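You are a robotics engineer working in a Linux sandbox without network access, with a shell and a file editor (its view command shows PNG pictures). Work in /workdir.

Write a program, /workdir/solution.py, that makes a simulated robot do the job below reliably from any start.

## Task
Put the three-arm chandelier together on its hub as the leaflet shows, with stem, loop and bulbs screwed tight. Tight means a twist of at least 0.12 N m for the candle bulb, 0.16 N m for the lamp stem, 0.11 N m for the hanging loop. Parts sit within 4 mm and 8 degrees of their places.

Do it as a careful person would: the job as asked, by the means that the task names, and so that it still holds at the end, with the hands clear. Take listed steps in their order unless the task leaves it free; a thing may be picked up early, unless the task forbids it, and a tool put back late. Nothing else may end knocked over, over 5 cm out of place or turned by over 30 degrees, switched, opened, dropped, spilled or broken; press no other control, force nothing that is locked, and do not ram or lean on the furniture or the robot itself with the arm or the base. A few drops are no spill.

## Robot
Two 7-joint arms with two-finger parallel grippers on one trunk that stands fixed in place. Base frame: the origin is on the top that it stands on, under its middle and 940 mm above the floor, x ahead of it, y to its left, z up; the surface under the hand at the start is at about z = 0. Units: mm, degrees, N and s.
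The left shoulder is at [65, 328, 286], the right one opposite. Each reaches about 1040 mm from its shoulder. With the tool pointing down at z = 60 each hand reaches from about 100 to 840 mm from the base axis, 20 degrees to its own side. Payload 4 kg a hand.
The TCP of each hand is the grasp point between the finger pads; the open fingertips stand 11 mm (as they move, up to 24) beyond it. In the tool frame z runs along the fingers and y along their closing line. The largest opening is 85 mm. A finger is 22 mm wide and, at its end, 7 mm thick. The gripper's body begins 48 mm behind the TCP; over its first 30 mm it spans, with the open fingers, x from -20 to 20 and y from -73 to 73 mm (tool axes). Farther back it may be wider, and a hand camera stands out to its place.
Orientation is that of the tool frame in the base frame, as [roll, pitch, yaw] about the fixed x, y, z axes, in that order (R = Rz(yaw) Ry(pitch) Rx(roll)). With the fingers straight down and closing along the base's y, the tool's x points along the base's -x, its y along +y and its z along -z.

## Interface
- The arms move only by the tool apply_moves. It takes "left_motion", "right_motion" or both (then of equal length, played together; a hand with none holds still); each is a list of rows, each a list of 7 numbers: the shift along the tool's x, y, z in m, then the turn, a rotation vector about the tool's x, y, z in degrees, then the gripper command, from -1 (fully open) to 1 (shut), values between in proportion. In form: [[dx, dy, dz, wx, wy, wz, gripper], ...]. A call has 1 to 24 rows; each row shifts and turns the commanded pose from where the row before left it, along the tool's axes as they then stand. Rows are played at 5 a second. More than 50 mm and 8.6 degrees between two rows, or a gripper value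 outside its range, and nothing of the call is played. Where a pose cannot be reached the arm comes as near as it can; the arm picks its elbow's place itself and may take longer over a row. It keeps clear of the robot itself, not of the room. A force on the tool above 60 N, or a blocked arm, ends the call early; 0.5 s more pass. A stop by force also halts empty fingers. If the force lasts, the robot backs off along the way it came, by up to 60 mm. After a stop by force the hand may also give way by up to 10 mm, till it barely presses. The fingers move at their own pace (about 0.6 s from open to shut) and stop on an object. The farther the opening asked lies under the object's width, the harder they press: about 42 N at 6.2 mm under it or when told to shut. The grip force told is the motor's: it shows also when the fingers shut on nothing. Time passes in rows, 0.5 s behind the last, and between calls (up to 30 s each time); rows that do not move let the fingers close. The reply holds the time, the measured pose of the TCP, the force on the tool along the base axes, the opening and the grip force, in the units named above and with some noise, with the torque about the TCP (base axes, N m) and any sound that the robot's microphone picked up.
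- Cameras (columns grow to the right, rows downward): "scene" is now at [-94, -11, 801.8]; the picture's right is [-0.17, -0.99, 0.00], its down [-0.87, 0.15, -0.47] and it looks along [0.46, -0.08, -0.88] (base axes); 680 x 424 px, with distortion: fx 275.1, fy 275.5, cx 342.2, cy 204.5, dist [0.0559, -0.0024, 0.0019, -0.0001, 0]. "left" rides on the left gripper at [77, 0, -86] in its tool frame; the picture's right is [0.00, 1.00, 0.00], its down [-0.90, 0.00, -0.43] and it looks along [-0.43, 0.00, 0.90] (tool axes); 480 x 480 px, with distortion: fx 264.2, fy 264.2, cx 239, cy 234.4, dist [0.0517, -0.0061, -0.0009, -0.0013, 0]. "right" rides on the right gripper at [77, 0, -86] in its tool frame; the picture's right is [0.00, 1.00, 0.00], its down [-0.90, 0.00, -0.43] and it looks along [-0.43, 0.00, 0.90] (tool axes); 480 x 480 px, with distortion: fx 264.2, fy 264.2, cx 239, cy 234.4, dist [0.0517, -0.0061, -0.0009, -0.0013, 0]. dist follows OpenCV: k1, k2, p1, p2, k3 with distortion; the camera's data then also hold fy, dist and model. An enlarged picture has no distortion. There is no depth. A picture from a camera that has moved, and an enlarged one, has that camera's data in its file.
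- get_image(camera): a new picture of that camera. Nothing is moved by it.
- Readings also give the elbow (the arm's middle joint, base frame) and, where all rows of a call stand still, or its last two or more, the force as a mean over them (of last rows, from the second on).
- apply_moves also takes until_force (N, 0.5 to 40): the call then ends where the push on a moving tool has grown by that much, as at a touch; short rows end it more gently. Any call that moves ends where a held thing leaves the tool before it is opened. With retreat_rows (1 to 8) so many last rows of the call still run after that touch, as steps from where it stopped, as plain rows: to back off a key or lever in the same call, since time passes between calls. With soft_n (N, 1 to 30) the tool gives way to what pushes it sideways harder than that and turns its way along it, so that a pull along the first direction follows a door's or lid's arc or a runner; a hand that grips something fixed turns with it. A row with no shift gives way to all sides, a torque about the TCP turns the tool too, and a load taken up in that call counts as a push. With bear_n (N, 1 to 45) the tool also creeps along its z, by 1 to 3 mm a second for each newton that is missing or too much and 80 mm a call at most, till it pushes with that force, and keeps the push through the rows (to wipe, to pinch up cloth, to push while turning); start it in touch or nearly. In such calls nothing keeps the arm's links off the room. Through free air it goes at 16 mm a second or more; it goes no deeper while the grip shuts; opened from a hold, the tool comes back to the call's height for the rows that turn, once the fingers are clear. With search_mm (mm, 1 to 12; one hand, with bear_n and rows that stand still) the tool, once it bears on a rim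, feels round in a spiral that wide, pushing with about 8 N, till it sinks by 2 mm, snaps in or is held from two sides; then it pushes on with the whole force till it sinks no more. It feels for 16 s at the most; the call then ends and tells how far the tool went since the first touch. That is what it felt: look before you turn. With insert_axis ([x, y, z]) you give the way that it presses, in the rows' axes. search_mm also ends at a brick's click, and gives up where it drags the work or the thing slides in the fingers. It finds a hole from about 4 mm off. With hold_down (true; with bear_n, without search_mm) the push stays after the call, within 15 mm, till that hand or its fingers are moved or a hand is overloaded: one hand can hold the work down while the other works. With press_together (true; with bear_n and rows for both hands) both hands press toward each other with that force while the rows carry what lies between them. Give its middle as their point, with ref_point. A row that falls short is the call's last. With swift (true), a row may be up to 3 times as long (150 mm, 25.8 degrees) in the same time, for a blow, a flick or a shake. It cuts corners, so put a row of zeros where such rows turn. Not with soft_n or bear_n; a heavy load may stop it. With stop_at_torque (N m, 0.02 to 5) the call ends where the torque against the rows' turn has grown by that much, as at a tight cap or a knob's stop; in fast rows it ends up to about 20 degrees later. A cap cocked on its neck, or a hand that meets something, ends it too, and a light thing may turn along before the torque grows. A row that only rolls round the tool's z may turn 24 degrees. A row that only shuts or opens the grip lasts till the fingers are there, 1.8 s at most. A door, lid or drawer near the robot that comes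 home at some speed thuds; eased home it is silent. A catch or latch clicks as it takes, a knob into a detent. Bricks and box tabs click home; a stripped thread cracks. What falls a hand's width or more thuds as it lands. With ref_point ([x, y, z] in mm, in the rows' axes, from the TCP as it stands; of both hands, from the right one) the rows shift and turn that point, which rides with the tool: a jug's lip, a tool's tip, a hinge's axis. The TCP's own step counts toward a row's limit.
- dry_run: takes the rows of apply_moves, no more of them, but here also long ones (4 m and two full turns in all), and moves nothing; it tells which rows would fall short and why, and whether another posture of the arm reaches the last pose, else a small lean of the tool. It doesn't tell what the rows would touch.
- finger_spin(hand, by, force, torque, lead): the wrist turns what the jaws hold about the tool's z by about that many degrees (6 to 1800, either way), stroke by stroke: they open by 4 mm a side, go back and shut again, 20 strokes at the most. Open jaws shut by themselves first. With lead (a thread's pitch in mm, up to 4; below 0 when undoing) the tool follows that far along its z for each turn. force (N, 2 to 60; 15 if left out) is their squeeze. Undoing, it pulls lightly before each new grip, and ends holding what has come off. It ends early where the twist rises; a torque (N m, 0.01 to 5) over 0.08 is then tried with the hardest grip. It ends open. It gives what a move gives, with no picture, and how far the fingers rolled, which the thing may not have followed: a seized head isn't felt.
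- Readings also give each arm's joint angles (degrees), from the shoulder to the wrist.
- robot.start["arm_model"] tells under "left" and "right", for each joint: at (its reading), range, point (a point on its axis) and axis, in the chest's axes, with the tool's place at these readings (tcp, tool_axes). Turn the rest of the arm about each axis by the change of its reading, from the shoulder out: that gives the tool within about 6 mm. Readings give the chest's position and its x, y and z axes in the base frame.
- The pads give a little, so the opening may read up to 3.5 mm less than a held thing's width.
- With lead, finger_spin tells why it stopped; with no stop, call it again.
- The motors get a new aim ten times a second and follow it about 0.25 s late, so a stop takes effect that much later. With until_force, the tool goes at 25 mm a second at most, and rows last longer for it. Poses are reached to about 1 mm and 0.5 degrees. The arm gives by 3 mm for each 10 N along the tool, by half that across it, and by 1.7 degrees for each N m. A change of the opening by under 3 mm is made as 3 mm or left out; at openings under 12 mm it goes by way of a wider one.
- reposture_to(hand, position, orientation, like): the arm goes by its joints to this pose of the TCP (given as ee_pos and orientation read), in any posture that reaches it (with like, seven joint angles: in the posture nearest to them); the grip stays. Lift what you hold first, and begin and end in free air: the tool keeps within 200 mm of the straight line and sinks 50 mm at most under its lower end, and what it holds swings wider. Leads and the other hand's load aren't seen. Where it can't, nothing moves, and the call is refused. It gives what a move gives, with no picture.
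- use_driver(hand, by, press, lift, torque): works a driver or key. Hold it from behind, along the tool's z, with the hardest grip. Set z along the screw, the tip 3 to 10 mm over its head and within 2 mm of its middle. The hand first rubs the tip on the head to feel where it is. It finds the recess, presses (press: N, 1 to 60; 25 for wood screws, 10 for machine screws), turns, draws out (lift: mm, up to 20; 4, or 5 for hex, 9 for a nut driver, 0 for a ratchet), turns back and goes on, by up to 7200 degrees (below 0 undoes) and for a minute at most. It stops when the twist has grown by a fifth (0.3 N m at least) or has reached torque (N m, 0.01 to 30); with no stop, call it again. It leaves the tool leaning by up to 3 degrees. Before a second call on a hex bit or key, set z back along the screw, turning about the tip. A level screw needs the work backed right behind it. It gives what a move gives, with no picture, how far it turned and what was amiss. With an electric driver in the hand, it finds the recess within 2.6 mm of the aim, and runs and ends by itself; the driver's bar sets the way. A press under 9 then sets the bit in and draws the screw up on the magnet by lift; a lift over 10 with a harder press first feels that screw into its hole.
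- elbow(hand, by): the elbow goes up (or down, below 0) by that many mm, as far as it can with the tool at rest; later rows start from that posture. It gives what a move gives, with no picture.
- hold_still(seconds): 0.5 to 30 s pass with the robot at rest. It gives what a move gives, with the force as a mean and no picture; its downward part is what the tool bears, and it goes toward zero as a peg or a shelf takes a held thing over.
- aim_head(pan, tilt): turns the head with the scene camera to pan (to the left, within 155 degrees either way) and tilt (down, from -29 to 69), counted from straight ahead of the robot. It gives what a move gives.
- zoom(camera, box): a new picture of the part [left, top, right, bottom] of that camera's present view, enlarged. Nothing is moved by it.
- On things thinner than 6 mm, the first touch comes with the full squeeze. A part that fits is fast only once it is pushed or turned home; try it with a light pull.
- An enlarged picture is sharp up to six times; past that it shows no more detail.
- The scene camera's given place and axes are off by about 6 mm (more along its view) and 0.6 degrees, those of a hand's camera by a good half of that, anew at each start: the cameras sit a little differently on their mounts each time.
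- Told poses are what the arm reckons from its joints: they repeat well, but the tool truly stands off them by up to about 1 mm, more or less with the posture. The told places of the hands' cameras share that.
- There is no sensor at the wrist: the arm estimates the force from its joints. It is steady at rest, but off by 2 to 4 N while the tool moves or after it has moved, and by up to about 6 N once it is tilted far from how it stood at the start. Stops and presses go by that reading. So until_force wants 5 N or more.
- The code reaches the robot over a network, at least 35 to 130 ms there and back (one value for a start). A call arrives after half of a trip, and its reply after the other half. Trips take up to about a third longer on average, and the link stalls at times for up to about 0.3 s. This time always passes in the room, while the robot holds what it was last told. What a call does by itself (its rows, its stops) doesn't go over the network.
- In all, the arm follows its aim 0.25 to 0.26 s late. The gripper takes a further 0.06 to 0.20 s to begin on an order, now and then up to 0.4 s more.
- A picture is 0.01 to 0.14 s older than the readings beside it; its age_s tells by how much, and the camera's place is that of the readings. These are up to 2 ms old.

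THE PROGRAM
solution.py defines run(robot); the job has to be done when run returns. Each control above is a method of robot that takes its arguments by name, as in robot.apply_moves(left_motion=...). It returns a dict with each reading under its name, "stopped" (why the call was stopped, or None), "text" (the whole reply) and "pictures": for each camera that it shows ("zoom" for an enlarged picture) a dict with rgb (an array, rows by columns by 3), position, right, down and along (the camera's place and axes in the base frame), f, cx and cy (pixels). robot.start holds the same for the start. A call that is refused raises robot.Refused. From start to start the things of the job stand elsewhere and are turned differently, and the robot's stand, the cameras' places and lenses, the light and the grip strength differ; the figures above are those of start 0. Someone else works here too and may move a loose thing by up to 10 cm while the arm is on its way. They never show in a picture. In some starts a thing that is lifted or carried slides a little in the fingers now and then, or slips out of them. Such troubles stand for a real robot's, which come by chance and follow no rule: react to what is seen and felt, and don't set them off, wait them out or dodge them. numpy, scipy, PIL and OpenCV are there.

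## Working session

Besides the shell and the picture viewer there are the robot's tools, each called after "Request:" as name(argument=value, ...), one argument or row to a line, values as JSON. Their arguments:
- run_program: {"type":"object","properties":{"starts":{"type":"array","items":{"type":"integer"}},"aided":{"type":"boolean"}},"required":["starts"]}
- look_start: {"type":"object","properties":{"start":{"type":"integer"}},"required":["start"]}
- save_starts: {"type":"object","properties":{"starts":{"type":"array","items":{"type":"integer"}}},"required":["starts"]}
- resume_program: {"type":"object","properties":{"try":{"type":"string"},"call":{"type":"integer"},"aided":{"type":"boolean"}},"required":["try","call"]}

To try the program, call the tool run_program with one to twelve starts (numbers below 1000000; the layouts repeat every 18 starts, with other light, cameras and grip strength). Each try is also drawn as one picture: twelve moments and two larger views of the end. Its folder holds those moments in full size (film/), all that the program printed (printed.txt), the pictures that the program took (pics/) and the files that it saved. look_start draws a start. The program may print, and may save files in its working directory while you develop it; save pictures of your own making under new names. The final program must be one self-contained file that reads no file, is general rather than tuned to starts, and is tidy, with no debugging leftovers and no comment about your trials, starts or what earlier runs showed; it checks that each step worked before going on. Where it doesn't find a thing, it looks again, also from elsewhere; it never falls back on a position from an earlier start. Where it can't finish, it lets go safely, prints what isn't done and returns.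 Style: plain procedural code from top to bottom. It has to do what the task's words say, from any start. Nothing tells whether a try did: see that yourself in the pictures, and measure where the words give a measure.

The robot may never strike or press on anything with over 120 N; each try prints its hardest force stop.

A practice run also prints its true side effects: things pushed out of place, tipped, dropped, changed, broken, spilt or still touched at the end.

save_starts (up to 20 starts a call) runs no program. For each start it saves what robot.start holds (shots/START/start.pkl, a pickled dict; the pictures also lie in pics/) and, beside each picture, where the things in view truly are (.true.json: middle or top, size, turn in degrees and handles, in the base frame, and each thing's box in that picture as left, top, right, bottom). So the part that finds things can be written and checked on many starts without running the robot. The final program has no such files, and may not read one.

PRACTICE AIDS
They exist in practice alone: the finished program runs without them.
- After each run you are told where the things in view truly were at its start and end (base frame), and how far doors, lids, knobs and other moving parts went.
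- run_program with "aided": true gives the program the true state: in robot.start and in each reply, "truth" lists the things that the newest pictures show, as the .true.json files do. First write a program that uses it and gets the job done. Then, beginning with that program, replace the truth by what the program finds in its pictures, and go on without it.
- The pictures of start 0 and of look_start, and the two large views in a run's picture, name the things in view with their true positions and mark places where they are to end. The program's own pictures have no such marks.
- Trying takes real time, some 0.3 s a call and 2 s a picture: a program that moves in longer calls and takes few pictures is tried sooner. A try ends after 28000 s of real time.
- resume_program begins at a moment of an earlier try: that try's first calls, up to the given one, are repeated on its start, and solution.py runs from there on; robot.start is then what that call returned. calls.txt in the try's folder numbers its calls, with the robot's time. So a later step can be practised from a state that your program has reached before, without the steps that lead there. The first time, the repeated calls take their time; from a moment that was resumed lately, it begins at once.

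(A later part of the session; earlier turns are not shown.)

```bash
cd /workdir && cat src/10_shapes.py src/12_solid.py src/14_hand.py
```

```text
# ---------------------------------------------------------------- the parts' shapes
# Each part has z up as it sits in the lamp, and its origin on the axis by which it is joined.
# ("round", x, profile): the (radius, z) profile turned about the upright through (x, 0).
# ("tube", radius, path): a round bar along an (x, z) path.  ("box", low corner, high corner).
# ("marks", corners): a line that is seen on the surface.

RING = [(15.1 * np.sin(a), 33.0 + 15.1 * np.cos(a)) for a in np.linspace(0, 2 * np.pi, 17)]
SLOT_RADIUS = 19.0
SOCKET_X = 96.0
SLOT = [(SLOT_RADIUS + a * 4.13, b * 4.13, 0) for a, b in ((1, 1), (-1, 1), (-1, -1), (1, -1), (1, 1))]
SHAPES = {
    "hub": [("round", 0, [(0, -28), (28, -28), (29, -26), (29, -1.9), (28, 0), (4.85, 0), (4.85, 38.3), (4, 40), (0, 40)])]
           + [("marks", carry(turn(Z, a), SLOT)) for a in (0, 120, 240)],
    "arm": [("box", (-4, -4, -20), (4, 4, 0)), ("box", (-9, -6.9, 0), (9.3, 6.9, 7.8)),
            ("tube", 3.5, [(9.5, 4), (19, 3.8), (27.3, 0.4), (35.9, -8.1), (47, -16.5), (61.7, -19.7), (77, -16.1),
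                           (89.8, -8), (94.5, -0.7)]),
            ("round", SOCKET_X, [(0, 0.8), (4, 0.8), (15, 6), (15, 9), (9.45, 9), (9.45, 59), (8.2, 61), (6.3, 61),
                                 (6.3, 46), (0, 46)])],
    "cover": [("round", 0, [(5.55, 0), (29, 0), (29, 9), (22, 13), (12, 15.5), (5.55, 16), (5.55, 0)])],
    "stem": [("round", 0, [(0, 20), (5.2, 20), (5.2, 0), (12.8, 0), (12.7, 4), (10.1, 11.6), (9.9, 21.4), (16, 33),
                           (15.9, 53.6), (8, 72.7), (8, 90.3), (11, 96.5), (10.9, 100.2), (3.7, 100.2), (3.7, 111),
                           (2.8, 112), (0, 112)])],
    "loop": [("round", 0, [(0, 13), (4.35, 13), (4.35, 0), (12, 0), (11.9, 8), (8.5, 14.7), (5.4, 18.2), (0, 18.2)]),
             ("tube", 3.45, RING)],
    "cup": [("round", 0, [(10.1, 0), (26, 0), (26, 13), (23.3, 13), (23.3, 3.5), (10.1, 3.5), (10.1, 0)])],
    "sleeve": [("round", 0, [(10.05, 0), (13.45, 0), (13.45, 46), (10.05, 46), (10.05, 0)])],
    "bulb": [("round", 0, [(0, 0), (2.5, 0), (5.6, 3), (5.6, 14), (9, 14), (10.5, 18), (11.5, 25), (15.5, 34),
                           (17.5, 44), (17.2, 53), (14, 66), (8, 79), (2.5, 86), (0, 86)])],
}
# The two boards with their holders, and the hub's jig, as boxes: x, y, length, width, bottom, top.
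STANDS = {
    "arm board": [(0, 0, 265, 360, 0, 8.5)] + [(x, y, length, 24, 8.5, top) for y in (-105, 0, 105)
                                               for x, length, top in ((-87.5, 24, 40.5), (-25.5, 20, 17))],
    "trim board": [(0, 0, 235, 360, 0, 8.5), (-67.5, 130, 9, 9, 8.5, 22.5)]
                  + [(80.5, y, 30, 30, 8.5, 26.5) for y in (-133, -44.5, 44.5)],
    "jig": [(0, 0, 130, 130, 0, 10), (0, 0, 70, 70, 10, 52)],
}
SHAPES.update({kind: [("box", (x - a / 2, y - b / 2, bottom), (x + a / 2, y + b / 2, top))
                      for x, y, a, b, bottom, top in boxes] for kind, boxes in STANDS.items()})
# Things that may stand near the work and are only kept clear of: a line that shows, and sections from the foot up.
CIRCLE = np.array([(np.cos(a), np.sin(a), 0) for a in np.linspace(0, 2 * np.pi, 25)])
EDGE = np.array([150 * Y, -150 * Y])
BYSTANDERS = {
    "leaflet": ([(80, 150, 143), *EDGE + 5 * Z, (80, -150, 143)], [EDGE - 2 * X, EDGE + (205, 0, 375)]),
    "bowl": (130.5 * CIRCLE + 95 * Z, [65 * CIRCLE, 112 * CIRCLE + 45 * Z, 135 * CIRCLE + 100 * Z]),
    "beaker": (39 * CIRCLE + 93 * Z, [39 * CIRCLE, 45 * CIRCLE + 102 * Z]),
}
SHAPES.update({kind: [("marks", line)] for kind, (line, _) in BYSTANDERS.items()})
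PARTS = ["arm"] * 3 + ["cover", "stem", "loop"] + ["cup"] * 3 + ["sleeve"] * 3 + ["bulb"] * 3


def along(path, step):
    """Evenly spread points on a path, with its direction at each."""
    points, ways = [], []
    path = np.asarray(path, float)
    for a, b in zip(path[:-1], path[1:]):
        n = int(np.linalg.norm(b - a) / step + 0.6)
        points += [a + (b - a) * (k + 0.5) / n for k in range(n)]
        ways += [unit(b - a)] * n
    return np.array(points), np.array(ways)


def path_distance(u, v, path):
    """Distance from plane points to a path, and whether the closed path encloses them."""
    distance, inside = np.full(u.shape, 1e6, np.float32), np.zeros(u.shape, bool)
    for (a, b), (c, d) in zip(path[:-1], path[1:]):
        if a == 0 and c == 0:
            continue
        s = np.clip(((u - a) * (c - a) + (v - b) * (d - b)) / ((c - a) ** 2 + (d - b) ** 2), 0, 1)
        distance = np.minimum(distance, np.hypot(u - a - s * (c - a), v - b - s * (d - b)))
        if b != d:
            inside ^= ((b > v) != (d > v)) & (u < a + (v - b) * (c - a) / (d - b))
    return distance, inside


def box_distance(points, low, high):
    out = np.maximum(np.asarray(low) - points, points - np.asarray(high))
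    return np.linalg.norm(np.maximum(out, 0), axis=-1) + np.minimum(out.max(-1), 0)


def box_edges(low, high):
    picks = [np.array(p) for p in np.ndindex(2, 2, 2)]
    return [(np.where(p, high, low), np.where(q, high, low)) for p in picks for q in picks
            if (q >= p).all() and (q - p).sum() == 1]


def surface_distance(kind, points):
    """Signed distance from points in a part's frame to its surface."""
    x, y, z = np.moveaxis(points, -1, 0)
    nearest = np.full(x.shape, 1e6)
    for form, *size in SHAPES[kind]:
        if form == "round":
            distance, inside = path_distance(np.hypot(x - size[0], y), z, size[1])
            nearest = np.minimum(nearest, np.where(inside, -distance, distance))
        elif form == "tube":
            nearest = np.minimum(nearest, np.hypot(path_distance(x, z, size[1])[0], y) - size[0])
        elif form == "box":
            nearest = np.minimum(nearest, box_distance(points, *size))
    return nearest


@lru_cache(None)
def bounds(kind):
    corners = []
    for form, *size in SHAPES[kind]:
        if form == "round":
            corners += [(size[0] + s * r, s * r, z) for r, z in size[1] for s in (-1, 1)]
        elif form == "tube":
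            corners += [np.array([x, 0, z]) + s * size[0] for x, z in size[1] for s in (-1, 1)]
        else:
            corners += size if form == "box" else list(size[0])
    return np.min(corners, 0).astype(float), np.max(corners, 0).astype(float)


@lru_cache(None)
def voxels(kind):
    """The inside of a part on a grid of half millimetres, and the grid's first point."""
    low, high = bounds(kind)
    xs, ys, zs = (np.arange(a - 1, b + 1.2, 0.5, dtype=np.float32) for a, b in zip(low, high))
    slabs = [surface_distance(kind, np.stack(np.meshgrid(part, ys, zs, indexing="ij"), -1)) < -0.45
             for part in np.array_split(xs, len(xs) // 4)]
    return np.concatenate(slabs), low - 1


@lru_cache(None)
def samples(kind, step):
    """The points from which a part's outline is drawn.

    creases: point, direction and the normals of both faces (opposed where the edge always shows);
    walls: x of the axis, radius, z and the profile's direction; bars: point, direction, radius.
    """
    creases, walls, bars = [np.zeros((0, 12))], [np.zeros((0, 5))], [np.zeros((0, 7))]
    for form, *size in SHAPES[kind]:
        lines = []
        if form == "round":
            profile = np.array(size[1], float)
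            points, ways = along(profile, step)
            walls.append(np.c_[np.full(len(points), size[0]), points, ways][ways[:, 1] > 0.05])
            ways = unit(np.diff(profile, axis=0))
            for (r, z), before, after in zip(profile[1:], ways, np.roll(ways, -1, 0)):
                a = np.linspace(0, 2 * np.pi, int(2 * np.pi * r / step), endpoint=False)
                out = np.stack([np.cos(a), np.sin(a), 0 * a], 1)
                first, second = (out * way[1] - Z * way[0] for way in (before, after))
                creases.append(np.c_[out * r + (size[0], 0, z), np.cross(Z, out), first,
                                     -first if before @ after < 0.75 else second])
        elif form == "tube":
            points, ways = along([(x, 0, z) for x, z in size[1]], step)
            bars.append(np.c_[points, ways, np.full(len(points), size[0])])
        elif form == "box":
            lines = box_edges(*size)
        else:
            lines = size
        for line in lines:
            points, ways = along(line, step)
            if len(points):
                creases.append(np.c_[points, ways, np.tile([1, 1, 1, -1, -1, -1], (len(points), 1))])
    return np.concatenate(creases), np.concatenate(walls), np.concatenate(bars)


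def hidden_by_boxes(boxes, points, eye):
    way = (eye - points + 1e-9)[:, None]
    a, b = (boxes[:, 0] - points[:, None]) / way, (boxes[:, 1] - points[:, None]) / way
    return (np.minimum(np.maximum(a, b).min(2), 1) > np.maximum(np.minimum(a, b).max(2), 0)).any(1)


def hidden_by(kind, points, eye):
    """Which points a part hides from an eye; all in the part's frame."""
    if kind in BYSTANDERS:
        return np.zeros(len(points), bool)
    if kind in STANDS:
        return hidden_by_boxes(np.array([box[1:] for box in SHAPES[kind]]) + [[0.3], [-0.3]], points, eye)
    grid, first = voxels(kind)
    low, high = bounds(kind)
    way = unit(eye - points) + 1e-9
    a, b = (low - points) / way, (high - points) / way
    enter, leave = np.maximum(np.minimum(a, b).max(1), 0), np.maximum(a, b).min(1)
    hidden = leave > enter
    if hidden.any():
        depth = enter[hidden, None] + (leave - enter)[hidden, None] * np.linspace(0.05, 1, 36) ** 1.5
        cell = np.rint((points[hidden, None] + depth[..., None] * way[hidden, None] - first) * 2)
        cell = np.clip(cell, 0, np.array(grid.shape) - 1).astype(int)
        hidden[hidden.copy()] = grid[cell[..., 0], cell[..., 1], cell[..., 2]].any(1)
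    return hidden


def outline(kind, eye, step):
    """Points and directions of the edges that an eye sees on a part; all in the part's frame."""
    creases, walls, bars = samples(kind, step)
    sight = eye - creases[:, :3]
    found = [creases[(sight * creases[:, 6:9]).sum(1) * (sight * creases[:, 9:]).sum(1) <= 0, :6]]
    x, r, z, dr, dz = walls.T
    cosine = (r - dr / dz * (z - eye[2])) / np.maximum(np.hypot(eye[0] - x, eye[1]), 1e-6)
    aside = unit(np.cross(bars[:, 3:6], eye - bars[:, :3])) * bars[:, 6:]
    for side in (-1, 1):
        a = np.arctan2(eye[1], eye[0] - x) + side * np.arccos(np.clip(cosine, -1, 1))
        c, s = np.cos(a), np.sin(a)
        found.append(np.stack([x + r * c, r * s, z, dr * c, dr * s, dz], 1)[abs(cosine) < 0.95])
        found.append(np.c_[bars[:, :3] + side * aside, bars[:, 3:6]])
    found = np.concatenate(found)
    found = found[abs((unit(eye - found[:, :3]) * found[:, 3:]).sum(1)) < 0.96]
    found = found[~hidden_by(kind, found[:, :3], eye)]
    return found[:, :3], found[:, 3:]


def middle(kind, T):
    return carry(T, np.mean(bounds(kind), 0))


@lru_cache(None)
def skin(kind):
    """Points spread over a part's surface, or over a stand's edges and the tops of its blocks."""
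    if kind in BYSTANDERS:
        sections = BYSTANDERS[kind][1]
        return np.concatenate([along(line, 7)[0] for low, high in zip(sections, sections[1:])
                               for line in np.linspace(low, high, int((high - low)[0, 2] / 6))])
    creases, walls, bars = samples(kind, 4.0)
    points = [creases[:, :3]]
    for x, r, z, _, _ in walls:
        a = np.linspace(0, 2 * np.pi, int(r * 1.3) + 3, endpoint=False)
        points.append(np.c_[x + r * np.cos(a), r * np.sin(a), z + 0 * a])
    for a in np.arange(6) * np.pi / 3:
        points.append(bars[:, :3] + bars[:, 6:] * (np.cos(a) * Y + np.sin(a) * np.cross(bars[:, 3:6], Y)))
    for x, y, length, width, _, top in STANDS.get(kind, [])[1:]:
        points.append(np.mgrid[x - length / 2:x + length / 2:6, y - width / 2:y + width / 2:6, top:top + 1].reshape(3, -1).T)
    return np.concatenate(points)


def gap(kind, T, other_kind, other_pose):
    """The least distance between a part and another thing; below zero where they overlap."""
    points = carry(inverse(other_pose) @ T, skin(kind))
    rough = box_distance(points, *bounds(other_kind))
    return rough.min() if rough.min() > 15 else surface_distance(other_kind, points[rough < 25]).min()


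# ---------------------------------------------------------------- the robot's shape

LIMB_RADIUS = 52.0


def fingertip(width):
    """How far the fingertips stand beyond the TCP at this opening."""
    return np.sqrt(57.5 ** 2 - (width / 2 - 5.5) ** 2) - 33


@lru_cache(200)
def hand_boxes(width):
    """The hand as boxes (low corner, high corner) in the tool frame: pads first, cameras last."""
    y, tip = width / 2, fingertip(width)
    finger = [((-11, y, tip - 38), (11, y + 7, tip)), ((-8, y + 6, tip - 45), (8, y + 13.5, tip - 6)),
              ((-19, y, -75), (19, y + 15, tip - 37)), ((-14, y + 12, -80), (14, y + 33, tip - 43)),
              ((-14, 20, -95), (14, 62 + width / 8, -52 + width / 8))]
    pairs = [box for (a, b, c), (d, e, f) in finger for box in (((a, b, c), (d, e, f)), ((a, -e, c), (d, -b, f)))]
    return np.array(pairs + [((-20, -43, -104), (20, 43, -48)), ((-38, -27, -260), (38, 27, -101)),
                             ((-27, -38, -260), (27, 38, -101)), ((-58, -18, -121), (-30, 18, -82)),
                             ((30, -46, -170), (80, 46, -136)), ((60, -20, -118), (100, 20, -82))], float)


@lru_cache(200)
def hand_skin(width, step):
    """Points along the edges of the hand's boxes."""
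    return np.unique(np.concatenate([np.linspace(a, b, int(np.linalg.norm(b - a) / step) + 2)
                                     for box in hand_boxes(width) for a, b in box_edges(*box)]), axis=0)


def hand_gap(tool, width, points, back=0.0):
    """How near the points come to a hand that backs off this far; all but its fingertips get 2 mm more room."""
    boxes = hand_boxes(width)
    low, high = boxes[:, 0] - back * Z, boxes[:, 1]
    points = carry(inverse(tool), points)
    points = points[((points > low.min(0) - 25) & (points < high.max(0) + 25)).all(1)]
    return (box_distance(points[:, None], low, high) - 2 * (np.arange(len(boxes)) > 3)).min(initial=25)


def hidden_by_hand(width, points, eye):
    """Which points a hand hides from an eye; all in the tool frame."""
    boxes = hand_boxes(width) + np.array([[-1.0], [1.0]])
    return hidden_by_boxes(boxes[box_distance(eye, boxes[:, 0], boxes[:, 1]) > 5], points, eye)


def hidden_by_limbs(limbs, points, eye):
    """Which points the arms hide from an eye, given points along their middles."""
    limbs = limbs - eye
    depth = unit(points - eye) @ limbs.T
    return (((limbs ** 2).sum(1) - depth ** 2 < LIMB_RADIUS ** 2) & (depth > 0)
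            & (depth < np.linalg.norm(points - eye, axis=1, keepdims=True))).any(1)
```

```bash
cd /workdir && cat src/20_fit.py src/22_match.py
```

```text
# ---------------------------------------------------------------- fitting outlines to pictures
# A view is a picture with its camera's pose ("eye"), its lens and the hands that may be in the way.

# The share of its outline that shows as edges on each kind of thing; bright metal shows the least.
SHOWING = {"arm": 0.62, "stem": 0.6, "bulb": 0.72, "cup": 0.76, "cover": 0.78, "sleeve": 0.84, "loop": 0.82, "hub": 0.75,
           "arm board": 0.7, "trim board": 0.65, "jig": 0.75, "leaflet": 0.95, "bowl": 0.8, "beaker": 0.85}
SURE, LIKELY, ABSENT = 0.88, 0.72, 0.5


def edge_field(rgb, blur):
    """Per pixel, the products xx, xy and yy of the colour gradient."""
    image = cv2.GaussianBlur(np.sqrt(rgb.astype(np.float32) + 12) * 20, (0, 0), blur)
    gx, gy = (cv2.Sobel(image, cv2.CV_32F, a, 1 - a, scale=0.125) for a in (1, 0))
    return np.stack([(gx * gx).mean(2), (gx * gy).mean(2), (gy * gy).mean(2)], -1)


def edge_strength(field, nx, ny):
    """The gradient across a line with this normal, and what is left of it if a slant is held against it."""
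    xx, xy, yy = np.moveaxis(field, -1, 0)
    across = np.maximum(xx * nx * nx + 2 * xy * nx * ny + yy * ny * ny, 0)
    slope = np.sqrt(across)
    return slope, np.maximum(slope - 2.2 * np.sqrt(np.maximum(xx + yy - across, 0)) - 0.3, 0)


def project(view, points):
    local = (points - view["eye"][:3, 3]) @ view["eye"][:3, :3]
    return local[..., :2] / np.maximum(local[..., 2:], 1) * view["f"] + view["centre"]


def visible(view, points, others=()):
    """Which points a view shows, with the robot and these other things (kind, pose) in the way."""
    eye = view["eye"][:3, 3]
    pixels = project(view, points)
    keep = ((pixels > 3) & (pixels < np.array(view["rgb"].shape[1::-1]) - 4)).all(1)
    keep &= ~hidden_by_limbs(view["limbs"], points, eye)
    for tool, width in view["hands"]:
        back = inverse(tool)
        keep &= ~hidden_by_hand(width, carry(back, points), carry(back, eye))
    for kind, T in others:
        back = inverse(T)
        keep &= ~hidden_by(kind, carry(back, points), carry(back, eye))
    return keep


def seen_outline(view, kind, T, step, others=()):
    """The part's outline in a view: its points in the room, their pixels and the normals there."""
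    points, ways = outline(kind, carry(inverse(T), view["eye"][:3, 3]), step)
    points, ways = carry(T, points), ways @ T[:3, :3].T
    pixels = project(view, points)
    normals = unit(project(view, points + 0.1 * ways) - pixels)[:, ::-1] * (1, -1)
    keep = visible(view, points, others)
    return points[keep], pixels[keep], normals[keep]


def edges_near(view, kind, T, reach, step, others=()):
    """For each outline point: where it is, the way in which a move of it shows, the size of a pixel
    there, and the offsets (along that way) and weights of the strongest edges within reach."""
    points, pixels, normals = seen_outline(view, kind, T, step, others)
    if len(points) == 0:
        return points, points, np.zeros(0), np.zeros((0, 6)), np.zeros((0, 6))
    local = carry(inverse(view["eye"]), points)
    way = np.c_[normals, -(normals * local[:, :2]).sum(1) / local[:, 2]] @ view["eye"][:3, :3].T
    grain = np.maximum(local[:, 2], 20) / view["f"]
    n = int(np.clip(reach / np.median(grain), 4, 70))
    line = (pixels[:, None] + np.arange(-n, n + 1)[:, None] * normals[:, None]).astype(np.float32)
    field = cv2.remap(view["field"], line, None, cv2.INTER_LINEAR)
    slope, strength = edge_strength(field, normals[:, :1], normals[:, 1:])
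    before, at, after = slope[:, :-2], slope[:, 1:-1], slope[:, 2:]
    weight = ((at > before) & (at >= after)) * strength[:, 1:-1] ** 2 / (strength[:, 1:-1] ** 2 + 6)
    offset = np.arange(1 - n, n) + np.clip((after - before) / np.maximum(4 * at - 2 * before - 2 * after, 1e-6), -1, 1)
    best = np.argsort(-weight * (1 - 0.5 * abs(offset) / n), 1)[:, :6]
    return (points, way, grain, np.take_along_axis(offset, best, 1) * grain[:, None],
            np.take_along_axis(weight, best, 1))


def leverage(T, points, ways):
    """How far each point goes along its way for a small shift and turn of a pose, in that pose's axes."""
    points, ways = carry(inverse(T), points), ways @ T[:3, :3]
    return np.c_[ways, np.cross(points, ways)]


def settle(J, offsets, weights, spread, stiffness, strain):
    """The change of the unknowns that best lays the outline points on edges, against a spring."""
    change = np.zeros(J.shape[1])
    for _ in range(6):
        likely = weights * np.exp(-0.5 * ((offsets - (J @ change)[:, None]) / spread[:, None]) ** 2)
        likely /= (likely.sum(1, keepdims=True) + 0.25) * spread[:, None] ** 2 * 8
        change = np.linalg.solve((J.T * likely.sum(1)) @ J + stiffness,
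                                 J.T @ (likely * offsets).sum(1) - stiffness @ strain)
    return change


def agreement(views, kind, T, others=()):
    """How well the part's visible outline lies on edges in the views; about 1 where the pose is right."""
    found = [edges_near(view, kind, T, 1.0, 2.0, others) for view in views]
    _, _, grain, offsets, weights = (np.concatenate(a) for a in zip(*found))
    near = np.exp(-0.5 * (offsets / np.maximum(0.5, grain)[:, None]) ** 4)
    return float(np.minimum(2 * weights * near, 1).max(1, initial=0).sum() / (len(grain) + 10) / SHOWING[kind])


def fit_all(views, seen, doubt, others=(), loose=None):
    """Lays the outlines of things on the edges of the views, from poses that are off by about doubt.

    Each is given as (kind, pose, slack); the slack is how far it may be off along and about its own axes, or None
    if it rides on the one before it. loose gives the slack of cameras that may be off on their mounts.
    The result is the poses, their agreement with the views, and the corrections of the loose cameras.
    """
    loose = loose or {}
    views = [dict(view) for view in views]
    kinds, poses, slacks = (list(a) for a in zip(*seen))
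    leaders = [b for b, slack in enumerate(slacks) if slack]
    group = [n - 1 for n in accumulate(bool(slack) for slack in slacks)]
    slack = np.array([*filter(None, slacks)] + [(0.2,) * 3 + (0.06,) * 3] * len(views) + list(loose.values()), float)
    stiffness = np.diag((slack * np.repeat([1, np.pi / 180], 3)).ravel() ** -2)
    mount = {camera: len(leaders) + len(views) + k for k, camera in enumerate(loose)}
    strain = np.zeros(slack.shape)

    def beside(b):
        return [*others, *(pair for k, pair in enumerate(zip(kinds, poses)) if k != b)]

    for spread in [*np.geomspace(doubt, 0.3, 2 + int(2.5 * np.log(doubt / 0.3))), 0.22]:
        rows = []
        centres = [pose(poses[b][:3, :3], middle(kinds[b], poses[b])) for b in leaders]
        for b, v in np.ndindex(len(seen), len(views)):
            points, way, grain, offsets, weights = edges_near(views[v], kinds[b], poses[b], 3 * spread,
                                                              3.0 if spread > 0.6 else 1.5, beside(b))
            J = np.zeros((len(points), *slack.shape))
            J[:, group[b]] = leverage(centres[group[b]], points, way)
            J[:, len(leaders) + v] = -leverage(views[v]["eye"], points, way)
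            if views[v]["camera"] in mount:
                J[:, mount[views[v]["camera"]]] = J[:, len(leaders) + v]
            rows.append((J.reshape(len(points), slack.size), offsets, weights, np.maximum(spread, 0.8 * grain)))
        change = settle(*(np.concatenate(a) for a in zip(*rows)), stiffness, strain.ravel()).reshape(-1, 6)
        strain += change
        poses = [centres[g] @ twist(change[g]) @ inverse(centres[g]) @ T for g, T in zip(group, poses)]
        poses = [frame(T[:3, 2], T[:3, 0], T[:3, 3]) for T in poses]
        for view, own in zip(views, change[len(leaders):]):
            view["eye"] = view["eye"] @ twist(own + (change[mount[view["camera"]]] if view["camera"] in mount else 0))
    scores = [agreement(views, kinds[b], poses[b], beside(b)) for b in range(len(seen))]
    return poses, scores, {camera: twist(strain[k]) for camera, k in mount.items()}


def fit(views, kind, T, doubt, others=(), slack=(15, 15, 15, 15, 15, 15), loose=None):
    poses, scores, _ = fit_all(views, [(kind, T, slack)], doubt, others, loose)
    return poses[0], scores[0]


# ---------------------------------------------------------------- finding things in pictures
# How a thing may rest: (roll, pitch, height of its middle, range of yaws that look different).

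TIPPED = [(0, 0, 16, 1), (18, 0, 16, 360)]
RESTS = {"hub": [(0, 0, 88, 120)], "cover": TIPPED, "cup": TIPPED,
         "arm": [(side * roll, 0, 20, 360) for side in (-1, 1) for roll in (82, 100)] + [(0, 0, 61, 360)],
         "stem": [(90, 0, 22, 360), (0, 0, 65, 1)], "loop": [(102, 0, 16, 360), (0, 0, 33, 180)],
         "sleeve": [(90, 0, 19, 180), (0, 0, 28, 1)], "bulb": [(88, 0, 24, 360), (68, 0, 30, 360), (0, 0, 55, 1)],
         "arm board": [(0, 0, 20, 360)], "trim board": [(0, 0, 13, 360)], "jig": [(0, 0, 26, 90)],
         "leaflet": [(0, 0, 74, 360)], "bowl": [(0, 0, 95, 1)], "beaker": [(0, 0, 93, 1)]}
# Parts that look much the same end for end: the height to turn them about, and how much better that has to fit.
REVERSIBLE = {"bulb": (48, 0.05), "stem": (43, 0.05), "cup": (6.5, 0.35), "cover": (8, 0.12)}
PLANE_Z = 20.0
SLANTS = 12


@lru_cache(120)
def stencils(kind, cell, aside, height):
    """A thing's resting poses with their outlines as cast on a level plane: slant, row and column of each point."""
    eye = np.array([aside, 0.0, height])
    low, high = bounds(kind)
    size = np.linalg.norm(high - low)
    made = []
    for roll, pitch, level, yaws in RESTS[kind]:
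        step = 45 if RESTS[kind] is TIPPED else min(12, 400 * cell / size)
        for yaw in np.linspace(0, yaws, int(yaws / step + 0.99), endpoint=False):
            T = (pose(place=eye * (level - PLANE_Z) / height) @ turn(Z, yaw) @ turn(Y, pitch) @ turn(X, roll)
                 @ pose(place=-(low + high) / 2))
            points, ways = outline(kind, carry(inverse(T), eye), 2.5 * cell)
            ends = carry(T, [points, points + ways])
            here, there = (eye + (ends - eye) * height / (height - ends[..., 2:]))[..., :2] / cell
            slant = np.arctan2(*(there - here).T[::-1]) / np.pi * SLANTS
            made.append((T, np.rint([np.rint(slant) % SLANTS, here[:, 1], here[:, 0]]).astype(np.int16)))
    return made


def slant_maps(view, patch, cell, half):
    """For a square of the level plane as a view shows it: how near each cell is to an edge of each slant."""
    x, y = np.meshgrid(*[np.arange(-2 * half, 2 * half + 1) * cell / 2] * 2)
    pixels = project(view, carry(patch, np.stack([x, y, 0 * x], -1))).astype(np.float32)
    shrink = np.linalg.norm(pixels[2 * half, 2 * half] - pixels[2 * half + 1, 2 * half])
    smooth = cv2.GaussianBlur(view["rgb"], (0, 0), max(0.3, 0.4 * shrink))
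    field = edge_field(cv2.remap(smooth, pixels, None, cv2.INTER_LINEAR, borderMode=cv2.BORDER_REPLICATE), 0.7)
    inside = ((pixels > 0) & (pixels < view["rgb"].shape[1::-1])).all(-1)
    maps = []
    for a in np.arange(SLANTS) * np.pi / SLANTS:
        strength = edge_strength(field, float(-np.sin(a)), float(np.cos(a)))[1] * inside
        near = cv2.GaussianBlur(cv2.dilate(strength ** 2 / (strength ** 2 + 12), np.ones((3, 3))), (0, 0), 1.0)[::2, ::2]
        maps.append(near - 0.8 * cv2.blur(near, (15, 15)))
    return np.rint(np.array(maps) * 100).astype(np.int8)


def guesses(view, spot, kinds, cell=2, span=43):
    """The likeliest poses of these kinds within span cells of a spot, as (merit, kind, pose)."""
    sight = view["eye"][:3, 3] - (*spot[:2], PLANE_Z)
    patch = frame(Z, sight + 1e-3 * X, (*spot[:2], PLANE_Z))
    height = 1.3 ** np.rint(np.log(sight[2]) / np.log(1.3))
    aside = height * np.rint(np.hypot(*sight[:2]) / sight[2] * 7) / 7
    margin = 65
    windows = np.lib.stride_tricks.sliding_window_view(slant_maps(view, patch, cell, span + margin),
                                                       (2 * span + 1,) * 2, (1, 2))
    found = []
    for kind in kinds:
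        made = stencils(kind, cell, aside, height)
        merits = np.array([windows[slant, row + margin, column + margin].sum(0, dtype=np.int16) / (len(row) + 8)
                           for _, (slant, row, column) in made])
        for _ in range(4):
            k, row, column = np.unravel_index(merits.argmax(), merits.shape)
            found.append((merits[k, row, column], kind,
                          patch @ shift((column - span) * cell, (row - span) * cell, 0) @ made[k][0]))
            merits[:, max(row - 6, 0):row + 7, max(column - 6, 0):column + 7] = -100
    return found


def best_views(views, point, radius, count):
    """The views, each from a place of its own, that best show what lies within a radius of a point."""
    def rating(view):
        sight = view["eye"][:3, 3] - point
        shown = visible(view, point + radius * np.array([0 * X, X, -X, Y, -Y])).mean()
        return shown ** 3 * unit(sight)[2] / max(np.linalg.norm(sight) / view["f"], radius / 60)

    chosen = []
    for worth, view in sorted(((rating(view), view) for view in views), key=lambda pair: -pair[0]):
        if worth > 0.02 and all(apart(view["eye"], other["eye"])[0] > 40 for other in chosen):
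            chosen.append(view)
    return chosen[:count]


def around(bodies, point, radius):
    """Those of the bodies (kind, pose) that come within a radius of a point."""
    return [(kind, T) for kind, T in bodies if box_distance(carry(inverse(T), point), *bounds(kind)) < radius]


def floor_under(points, bodies, margin):
    """The height of the table, or of a stand's plate widened by a margin, under each point."""
    floor = np.zeros(len(points))
    for kind, T in bodies:
        if kind in STANDS:
            _, _, length, width, _, top = STANDS[kind][0]
            floor[(abs(carry(inverse(T), points)[:, :2]) - margin < (length / 2, width / 2)).all(1)] = top
    return floor


def above_floor(kind, T, others):
    points = carry(T, skin(kind))
    return (points[:, 2] - floor_under(points, others, -2)).min()


def has_room(kind, T, others, overlap):
    """Whether a thing can be there without going deeper than overlap into the floor or another part."""
    near = [other for other in around(others, middle(kind, T), 80) if other[0] in (*PARTS, "hub", kind)]
    if kind not in PARTS:
        return all(other != kind or apart(T, there)[0] > 60 for other, there in near)
    return above_floor(kind, T, others) > -1.5 * overlap and all(
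        min(gap(kind, T, *other), gap(*other, kind, T)) > -overlap
        and np.linalg.norm(middle(kind, T) - middle(*other)) > 8 for other in near)


def fit_resting(views, kind, T, doubt, others):
    """Fits a thing that rests among others, in the views that show it best; tries it end for end, too."""
    views = best_views(views, middle(kind, T), 35, 4 if kind in PARTS else 7)
    if not views:
        return T, 0.0
    others = around(others, middle(kind, T), 90)
    slack = (15,) * 6 if kind in PARTS else (15, 15, 0.3 if kind in STANDS else 6, 0.1, 0.1, 10)
    T, score = fit(views, kind, T, doubt, others, slack)
    if score > 0.3:
        T, score = fit(views, kind, T, doubt / 2, others, slack)
    if 0.3 < score < SURE and kind in REVERSIBLE:
        height, margin = REVERSIBLE[kind]
        other, other_score = fit(views, kind, T @ shift(0, 0, 2 * height) @ turn(X, 180), doubt, others, slack)
        if other_score > score + margin:
            return fit(views, kind, other, doubt / 2, others, slack)
    return T, score


def search(views, wanted, spots, present):
    """Looks round the spots for the wanted kinds; gives (kind, pose) for each thing that is found."""
    wanted, found, doubtful = list(wanted), [], []
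    cell = 2 if set(wanted) & {*PARTS, "hub"} else 4

    def accept(kind, T):
        if kind in wanted and has_room(kind, T, present + found, 3):
            found.append((kind, T))
            wanted.remove(kind)

    for rank in range(3):
        ideas = [idea for spot in spots if wanted
                 for view in best_views(views, np.array([*spot[:2], PLANE_Z]), 40 * cell, rank + 1)[rank:]
                 for idea in guesses(view, spot, sorted(set(wanted)), cell)]
        tried = []
        for _, kind, T in sorted(ideas, key=lambda idea: -idea[0]):
            if kind in wanted and tried.count(kind) < 14 and has_room(kind, T, present + found, 9):
                tried.append(kind)
                T, score = fit_resting(views, kind, T, 2 * cell, present + found)
                if score > SURE:
                    accept(kind, T)
                elif score > LIKELY:
                    doubtful.append((score, kind, T))
    for _, kind, T in sorted(doubtful, key=lambda idea: -idea[0]):
        accept(kind, T)
    return found
```

```bash
cd /workdir && cat src/40_grips.py; cat devtail.py lg.sh dev.py show.py
```

```text
# ---------------------------------------------------------------- choosing grips
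# A grip is the tool's pose in the part's frame. The jaws close on a line of the part (the z axis of a pose).
# A hold gives that pose, the stretch of the line that the pads touch, the width there and a cost; then what is
# tried: places on the line, slants of the tool against it, turns round it and depths by which the tips pass it.

AXIS = np.eye(4)
ALL_ROUND = range(0, 360, 15)
FROM_ABOVE = (0, 10, -10)
FROM_ASIDE = [side * slant for slant in range(45, 151, 15) for side in (1, -1)]
ENDWISE = [end + slant for end in (0, 180) for slant in (0, 10, -10, 20, -20, 30, -30, 42, -42)]
EDGEWISE = (90, -90, 82, -82, 98, -98)
HOLDS = {
    "arm": [(shift(3, 0, 0), (0, 7.8), 14, 0, (4,), FROM_ABOVE, (0,), (3.3, 2.3, 1.5)),
            (shift(SOCKET_X, 0, 0), (10, 59), 19, 0, (36, 26, 46, 56), FROM_ASIDE, range(0, 360, 10), (10, 7.5, 5, 3.5)),
            (frame(X, Z, (61.7, 0, -18.5)), (-9, 9), 9, 0.8, (0,), FROM_ASIDE, EDGEWISE, (8, 6, 4, 3)),
            (frame(X - 0.46 * Z, Z, (47.5, 0, -15.4)), (-9, 9), 9, 1.2, (0,), FROM_ASIDE, EDGEWISE, (8, 6, 4, 3)),
            (AXIS, (-20, -2), 8, 2.5, (-14,), FROM_ASIDE, (90, -90), (5, 3))],
    "cover": [(AXIS, (0, 9), 58, 0, (9.5, 8, 6.5, 5, 11, 12.5, 14), ENDWISE, ALL_ROUND, (8, 4))],
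    "stem": [(AXIS, (50, 54), 32, 0, (50,), FROM_ABOVE, ALL_ROUND, (4.5,)),
             (AXIS, (33, 54), 32, 0, (41, 34, 48, 28, 55, 60), FROM_ASIDE, ALL_ROUND, (12, 9, 6, 4)),
             (AXIS, (0, 4), 26, 2, (2, -4), FROM_ASIDE, ALL_ROUND, (10, 6)),
             (AXIS, (72, 91), 18, 1, (81.5,), FROM_ASIDE, ALL_ROUND, (10, 6))],
    "loop": [(AXIS, (18, 51), 7, 0, (33,), FROM_ABOVE, (0, 180), (11.5,)),
             (AXIS, (0, 8), 24, 0, (4, -2, 8), FROM_ASIDE, ALL_ROUND, (9, 6, 4)),
             (frame(Y, X, 33 * Z), (-1, 1), 37, 0.5, (0,), ENDWISE, ALL_ROUND, (6, 4.5, 3.5, 2.5))],
    "cup": [(AXIS, (0, 13), 52, 0, (10, 8.5, 7, 11.5, 13, 14.5, 16, 3), ENDWISE, ALL_ROUND, (8, 4))],
    "sleeve": [(AXIS, (0, 46), 27, 0, (32, 38, 44, 23, 14, 6), range(-135, 136, 15), ALL_ROUND, (11, 8, 5.5, 4))],
    "bulb": [(AXIS, (42, 54), 35, 0, (47,), FROM_ABOVE, ALL_ROUND, (11,)),
             (AXIS, (42, 54), 35, 0, (46, 40, 53, 58), FROM_ASIDE, ALL_ROUND, (12, 9, 6, 4)),
             (AXIS, (3, 12), 11, 1.5, (1,), FROM_ASIDE, ALL_ROUND, (9, 6))],
}
# A part can be fitted from a grip that slants at most this much and leaves it free up to this height.
FITTING_GRIP = {"arm": (25, -2.5), "cover": (50, -7), "stem": (30, 20), "loop": (30, 10), "cup": (50, -15),
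                "sleeve": (50, 11), "bulb": (30, 18)}
FLAT = ("arm", "loop")
HOVER = 120.0


def ready(kind, grip, width):
    """Whether a part can be fitted from this grip."""
    slant, height = FITTING_GRIP[kind]
    return (angle_between(grip[:3, 2], -Z) <= slant
            and carry(grip, fingertip(width) * Z)[2] - 11 * abs(grip[2, 0]) >= height)


@lru_cache(None)
def grips(kind):
    """The grips on a kind of part, their widths, and a cost that grows as they get less firm."""
    made = []
    for base, stretch, width, hold_cost, places, slants, turns, depths in HOLDS[kind]:
        line = np.arange(*stretch, 0.5)[:, None] * Z
        for z, slant, depth in product(places, slants, depths):
            plain = shift(0, 0, z) @ turn(Y, slant) @ frame(-Z, X) @ shift(0, 0, depth - fingertip(width))
            across, _, ahead = carry(inverse(plain), line).T
            firm = np.sort(np.clip(np.minimum((11 - abs(across)) / 4, (fingertip(width) - ahead) / 7), 0, 1))[-14:].mean()
            cost = hold_cost + 6 * (1 - firm) ** 2 + 0.01 * abs(z - places[0]) + 0.04 * (depths[0] - depth)
            for k, angle in enumerate(turns if firm > 0.25 else ()):
                grip = base @ turn(Z, angle) @ plain
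                if k == 0 or kind in FLAT:
                    clear = hand_gap(grip, width + 6, skin(kind)[::2], HOVER) > 1
                    off = angle_between(grip[:3, 2], -Z)
                    passing = off / 25 if ready(kind, grip, width) else 3 + abs(off - 95) / 60 + 0.1 * grip[2, 0]
                if clear:
                    made.append((grip, width, cost + passing))
    return [np.array(column) for column in zip(*made)]


def squared(kind, grip):
    """The same grip, counted so that the jaws close along the y of a round part."""
    return grip if kind in FLAT else turn(Z, 90 - np.degrees(np.arctan2(grip[1, 1], grip[0, 1]))) @ grip


def crowding(room, enough):
    """A cost for having less than enough room."""
    return np.inf if room < 0.6 else 4 * max(1 - room / enough, 0) ** 2


def takers(kind, grip, width):
    """The grips (cost, grip, width) with which the other hand can take over from a squared grip, the best first."""
    return takers_after(kind, tuple(squared(kind, grip).round(4).ravel()), width)


@lru_cache(2000)
def takers_after(kind, given, given_width):
    given = np.reshape(given, (4, 4))
    every, widths, costs = grips(kind)
    found = []
    for k in np.flatnonzero((every[:, 2, 2] < -0.999) & (abs(every[:, 0, 0] * every[:, 1, 0]) < 0.01)):
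        if 70 < angle_between(given[:3, 2], -Z) and ready(kind, every[k], widths[k]):
            room = min(hand_gap(A, a + 12, carry(B, hand_skin(b, 6)), HOVER) for (A, a), (B, b) in
                       permutations([(given, given_width), (every[k], widths[k])]))
            if room > 2:
                found.append((costs[k] + crowding(room, 7), every[k], widths[k]))
    return sorted(found, key=lambda taker: taker[0])


def bodies(*left_out):
    return [(thing["kind"], thing["pose"]) for thing in things if not any(thing is other for other in left_out)]


def cloud(some):
    """Points on these bodies, but for the stands' plates, and on the columns of the robot."""
    a, z = np.mgrid[0:2 * np.pi:0.2, 0:340:10].reshape(2, -1)
    feet = [(state["shoulder"][:2], LIMB_RADIUS + 3) for state in hands.values()] + [((0, 0), 62)]
    return np.concatenate([carry(T, skin(kind)[skin(kind)[:, 2] > 10.5] if kind in STANDS else skin(kind))
                           for kind, T in some]
                          + [np.c_[x + r * np.cos(a), y + r * np.sin(a), z] for (x, y), r in feet])


def straying(tool, width):
    """A cost for reaching low and far beyond the boards, where things may stand that were not seen."""
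    corners = carry(tool, hand_skin(width, 500))
    beyond = (corners[:, :2] @ link["area"][:, :2].T + link["area"][:, 2]).max(1)
    return (max((beyond - corners[:, 2] / 2).max() - 20, 0) / 60) ** 2


def floor_gap(tool, width, others):
    points = carry(tool, hand_skin(width, 12))
    points = points[points[:, 2] < 30]
    return (points[:, 2] - floor_under(points, others, 2)).min(initial=20)


def ways_of_seeing(kind, T):
    """The poses that stand for a resting part: a round one with its x upward, a sleeve either way up."""
    if kind not in FLAT:
        T = frame(T[:3, 2], Z + 0.02 * X, T[:3, 3])
    return [T, T @ shift(0, 0, bounds(kind)[1][2]) @ turn(X, 180)] if kind == "sleeve" else [T]


def pick_cost(plan, others, points):
    """The cost of what is in the way of a pick; sets the opening for it."""
    kind, tool, width = plan["part"]["kind"], plan["pose"] @ plan["grip"], plan["width"]
    cost = crowding(floor_gap(tool, width, others) + 1, 3.2)
    if cost < np.inf:
        options = [(crowding(floor_gap(tool, width + extra, others), 2.2) + 5 / extra
                    + crowding(hand_gap(tool, width + extra, points, HOVER), 6), width + extra) for extra in (14, 7)]
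        cost, plan["opening"] = cost + min(options)[0], min(options)[1]
    if cost < np.inf:
        cost += crowding(hand_gap(tool, width, points), 2.5) + straying(tool, plan["opening"])
        tall = points[points[:, 2] > 56]
        for raised in way_up(tool) if tool[2, 3] < 80 else ():
            load = carry(plan["grip"] @ inverse(raised), tall)
            load = load[box_distance(load, *bounds(kind)) < 10]
            room = min(hand_gap(raised, plan["opening"], tall[::2]), surface_distance(kind, load).min(initial=10))
            cost += min(crowding(room, 10), 6)
        if not ready(kind, plan["grip"], width):
            after = takers(kind, plan["grip"], width)
            cost += 0.5 * after[0][0] if after else 6
    return cost


def way_up(tool):
    """Poses on the way out of a grip: a little up, back along the tool, and up again."""
    return [shift(0, 0, rise) @ tool @ shift(0, 0, -back)
            for rise, back in ((15, 0), (15, 30), (15, 60), (15, 90), (15, HOVER), (60, HOVER), (120, HOVER))]


def pick_plans(parts, usable, near=None):
    """Yields ways to pick up one of the parts with one of these hands, the best first.

    If near is given, the tool keeps close to that orientation.
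    """
    queue, order = [], count()
    for part in parts:
        every, widths, costs = grips(part["kind"])
        others = around(bodies(part), middle(part["kind"], part["pose"]), 260)
        points = cloud(others)
        pinned = any(gap(part["kind"], shift(0, 0, rise) @ part["pose"], *other) < -2.5
                     for other in others if other[0] in PARTS for rise in (6, 12, 20))
        for T, hand in product(ways_of_seeing(part["kind"], part["pose"]), usable):
            tools = T @ every
            lean = np.degrees(np.arccos(np.clip(-tools[:, 2, 2], -1, 1)))
            reach = np.linalg.norm(wrist_at(hand, tools) - hands[hand]["shoulder"], axis=1)
            lowest = (tools[:, 2, 3] + tools[:, 2, 2] * fingertip(widths) - 11 * abs(tools[:, 2, 0])
                      - (widths / 2 + 10) * abs(tools[:, 2, 1]))
            cost = (costs + lean / 20 + np.maximum(abs(reach - 485) - 210, 0) / 20 + 8 * pinned
                    + np.clip((link["hub"]["pose"] - T)[:3, 3] @ OUTWARD[hand] / 100, 0, 1.5))
            fitting = (lean < 62) & (abs(reach - 485) < 230) & (lowest > -0.4)
            if near is not None:
                fitting &= (tools[:, :3, :3] * near[:3, :3]).sum((1, 2)) > 2.85
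            queue += [(cost[k], next(order), dict(part=part, pose=T, hand=hand, grip=every[k], width=widths[k]),
                       (others, points)) for k in np.flatnonzero(fitting)]
    heapq.heapify(queue)
    while queue:
        cost, _, plan, scene = heapq.heappop(queue)
        if scene:
            heapq.heappush(queue, (cost + pick_cost(plan, *scene), next(order), plan, None))
        elif cost < np.inf:
            yield dict(plan, cost=cost)



# ======== development only
import pickle as _pk, time as _time, os as _os
np.set_printoptions(precision=2,suppress=True,linewidth=200)
_log=open('log.txt','w'); _n=[0]; _clock=[0]; TRUTH=[None]
def note(*a): print('[%d %.0f]'%(_n[0],_clock[0]),*a,file=_log,flush=True)
def rpy(T): return Rotation.from_matrix(T[:3,:3]).as_euler('xyz',degrees=True)
_call=call
_STD=('clock','left_','right_','chest','head pan','left joints','right joints')
def call(control,**k):
    r=_call(control,**k); _n[0]+=1
    _clock[0]=r.get('clock',_clock[0])
    if r.get('truth'): TRUTH[0]=r['truth']
    if control not in('zoom','dry_run','get_image'):
        h=k.get('hand') or ('left' if 'left_motion' in k else 'right')
        extra=[l for l in r['text'].split('\n') if not l.startswith(_STD)]
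        s=hands[h]
        note('   .',control,h[0],{a:(len(b) if a.endswith('motion') else b) for a,b in k.items() if a not in('hand','position','orientation','like')},s['tool'][:3,3],'F',s['force'],'M',s['torque'],'w',s['width'],'g',r.get(h+'_grip_force'),'j7',s['joints'][6],(r['stopped'] or '')[:90],extra if extra and not r['stopped'] else '')
    elif control=='dry_run' and 'every row' not in r['text']: note('   . dry',r['text'][:260])
    return r
_snap=snap; _views=[]
def snap(*a):
    v=_snap(*a); v['n']=_n[0]
    _os.makedirs('v',exist_ok=True)
    d={k:x for k,x in v.items() if k!='field'}; d['rgb']=cv2.imencode('.jpg',v['rgb'],[1,98,cv2.IMWRITE_JPEG_SAMPLING_FACTOR,cv2.IMWRITE_JPEG_SAMPLING_FACTOR_444])[1]; d['truth']=TRUTH[0]; d['state']=(hands,things,cameras)
    _pk.dump(d,open('v/%04d.pkl'%_n[0],'wb'))
    return v
def truth(name): return [(t['centre'],t['yaw'],t['tilt']) for t in TRUTH[0] or [] if name in t['name']]

import traceback as _tb, sys as _sys
def near_truth(kind,T):
    m=middle(kind,T); c=[t for t in TRUTH[0] or [] if t['name'].endswith(kind)]
    if not c: return ''
    t=min(c,key=lambda t:np.linalg.norm(m-t['centre'])); return 'err %s tilt %s'%((m-t['centre']).round(1),t['tilt'])
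_fit_all=fit_all
def fit_all(views,seen,doubt,*a,**k):
    r=_fit_all(views,seen,doubt,*a,**k); f=_sys._getframe(1)
    if f.f_code.co_name=='fit': f=f.f_back
    who=f.f_code.co_name
    if who=='fit_resting': who=f.f_back.f_code.co_name
    if who!='search': note('  fit',who,doubt,*['%s %.2f d%.1f/%.1f'%(s[0],sc,*apart(s[1],T)) for s,T,sc in list(zip(seen,r[0],r[1]))[:4]],middle(seen[0][0],r[0][0]).round(1),near_truth(seen[0][0],r[0][0]),*['%s%s'%(c[0],T[:3,3].round(1)) for c,T in r[2].items()])
    return r
def _wrap(name,after=None):
    f=globals()[name]
    def g(*a):
        note('>',name,*[x for x in a if isinstance(x,str)],'cpu %.0f'%_time.process_time())
        try: r=f(*a)
        except (Trouble,Deadlock) as e:
            if name in('add_part','get_bearings','finish'): note('TROUBLE',e)
            raise
        except Exception: note('CRASH',_tb.format_exc()); raise
        if after: after(r,*a)
        return r
    globals()[name]=g
def _plan(p,*a):
    if p:
        t=p['pose']@p['grip']; note('PLAN',p['part']['kind'],p['hand'],'cost %.1f lean %.0f slant %.0f'%(p['cost'],angle_between(t[:3,2],-Z),angle_between(p['grip'][:3,2],-Z)),'tip',carry(p['grip'],fingertip(p['width'])*Z).round(),'w',p['width'],p['opening'],'at',t[:3,3].round())
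def _stock(*a):
    for t in things: note('THING',t['kind'],t['state'],middle(t['kind'],t['pose']).round(),near_truth(t['kind'],t['pose']))
def _done(r,hand):
    for t in known('fitted',*PARTS):
        if not t.get('told'):
            t['told']=1; e=inverse(t['parent']['pose'])@t['pose']; note('FITTED',t['kind'],e[:3,3],'tilt %.1f'%angle_between(e[:3,2],Z),middle(t['kind'],t['pose']).round(1),near_truth(t['kind'],t['pose']))
for _k in 'add_part get_bearings finish circle_hub hand_over put_down insert screw bring_over follow_lamp pick'.split(): _wrap(_k)
_wrap('choose_pick',_plan); _wrap('survey',_stock); _wrap('mount',_done)
_let_go=let_go
def let_go(h,o):
    f=_sys._getframe(1); L=f.f_locals; _let_go(h,o)
    if f.f_code.co_name=='screw': note('TW',L['kind'],'%.0f:%.2f/%.2f'%(L['turned'],L['held']-np.median(L['idle']),L['held']-hands[h]['torque'][2]))
#!/bin/bash
# lg.sh RUN [from to] : log without the move lines (or with them between two call numbers)
f=/workdir/runs/$1/log.txt
if [ -z "$2" ]; then grep -v '\]    \. \(apply\|repost\)' $f; else awk -v a=$2 -v b=$3 '{n=substr($1,2)+0; if(n>=a&&n<=b)print}' $f | sed 's/apply_moves //; s/_motion//; s/  */ /g'; fi
import glob,pickle,json,sys,time
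from PIL import Image
for _f in sorted(glob.glob('/workdir/src/*.py')): exec(compile(open(_f).read(),_f,'exec'),globals())
np.set_printoptions(precision=2,suppress=True,linewidth=160)
def mkview(p,hand=None,corr=np.eye(4)):
    told=pose(np.stack([p['right'],p['down'],p['along']],1),p['position'])
    return dict(rgb=p['rgb'],told=told,eye=told@corr,f=p['f'],centre=np.array([p['cx'],p['cy']]),hands=[],field=edge_field(p['rgb'],1.0),camera=hand)
def draw(view,items,scale=1,step=1.5):
    im=cv2.resize(view['rgb'],None,fx=scale,fy=scale,interpolation=cv2.INTER_CUBIC).copy()
    for n,(k,T) in enumerate(items):
        _,px,_=seen_outline(view,k,T,step)
        for u,v in (px+.5)*scale-.5: cv2.circle(im,(int(round(u*16)),int(round(v*16))),12,[(0,255,0),(255,0,255),(0,255,255),(255,255,0),(255,60,60)][n%5],-1,cv2.LINE_AA,4)
    return im
def sheet(ims,cols,out='/workdir/tmp/m.png',scale=1):
    h=max(i.shape[0] for i in ims);w=max(i.shape[1] for i in ims)
    M=np.zeros((h*((len(ims)+cols-1)//cols),w*cols,3),'u1')
    for k,i in enumerate(ims): M[k//cols*h:k//cols*h+i.shape[0],k%cols*w:k%cols*w+i.shape[1]]=i
    if scale!=1: M=cv2.resize(M,None,fx=scale,fy=scale,interpolation=cv2.INTER_AREA)
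    Image.fromarray(M).save(out)
def rpy(T): return Rotation.from_matrix(T[:3,:3]).as_euler('xyz',degrees=True)
def load(run,n=None):
    d=sorted(glob.glob(f'/workdir/runs/{run}'))[-1]
    if n is None: return [int(f[-8:-4]) for f in sorted(glob.glob(d+'/v/*.pkl'))]
    v=pickle.load(open(d+'/v/%04d.pkl'%n,'rb')); v['rgb']=cv2.imdecode(v['rgb'],1); v['field']=edge_field(v['rgb'],1.0); return v
def label(im,t): im=im.copy(); cv2.putText(im,str(t),(4,22),0,.7,(255,255,0),2); return im
RUNS=['023_start%d'%s for s in (0,2,3,4,5,6,7,8,9,10,11,12)]
def cload(run,n):
    v=load(run,n); C=pickle.load(open(f'/workdir/runs/{run}/cal.pkl','rb'))[0]
    v['eye']=v['eye']@C.get(v['camera'],np.eye(4)); return v
def alltruth(run):
    out={}
    for n in load(run):
        for t in pickle.load(open(f'/workdir/runs/{run}/v/%04d.pkl'%n,'rb'))['truth']: out[(t['name'],tuple(t['centre']))]=t
    return list(out.values())
def ortho(v,P,hx,hy,s=2):
    x,y=np.meshgrid(np.arange(-hx*s,hx*s+1)/s,np.arange(hy*s,-hy*s-1,-1)/s)
    im=cv2.remap(v['rgb'],project(v,carry(P,np.stack([x,y,0*x],-1))).astype('f4'),None,cv2.INTER_CUBIC)
    for a in range(-hx//20*20,hx+1,20):
        for b in range(-hy//20*20,hy+1,20): cv2.circle(im,((a+hx)*s,(hy-b)*s),2 if a%100==0 and b%100==0 else 1,(0,255,0) if a and b else (255,0,0),-1)
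    return im
exec(open('/workdir/dev.py').read())
run=sys.argv[1]; cols=int(sys.argv[2]); sc=float(sys.argv[3]); N=load(run)
if len(sys.argv)>4: N=[n for n in N if any((int(a.split('-')[0])<=n<=int(a.split('-')[-1])) for a in sys.argv[4:])]
sheet([label(load(run,n)['rgb'],n) for n in N],cols,scale=sc)
```

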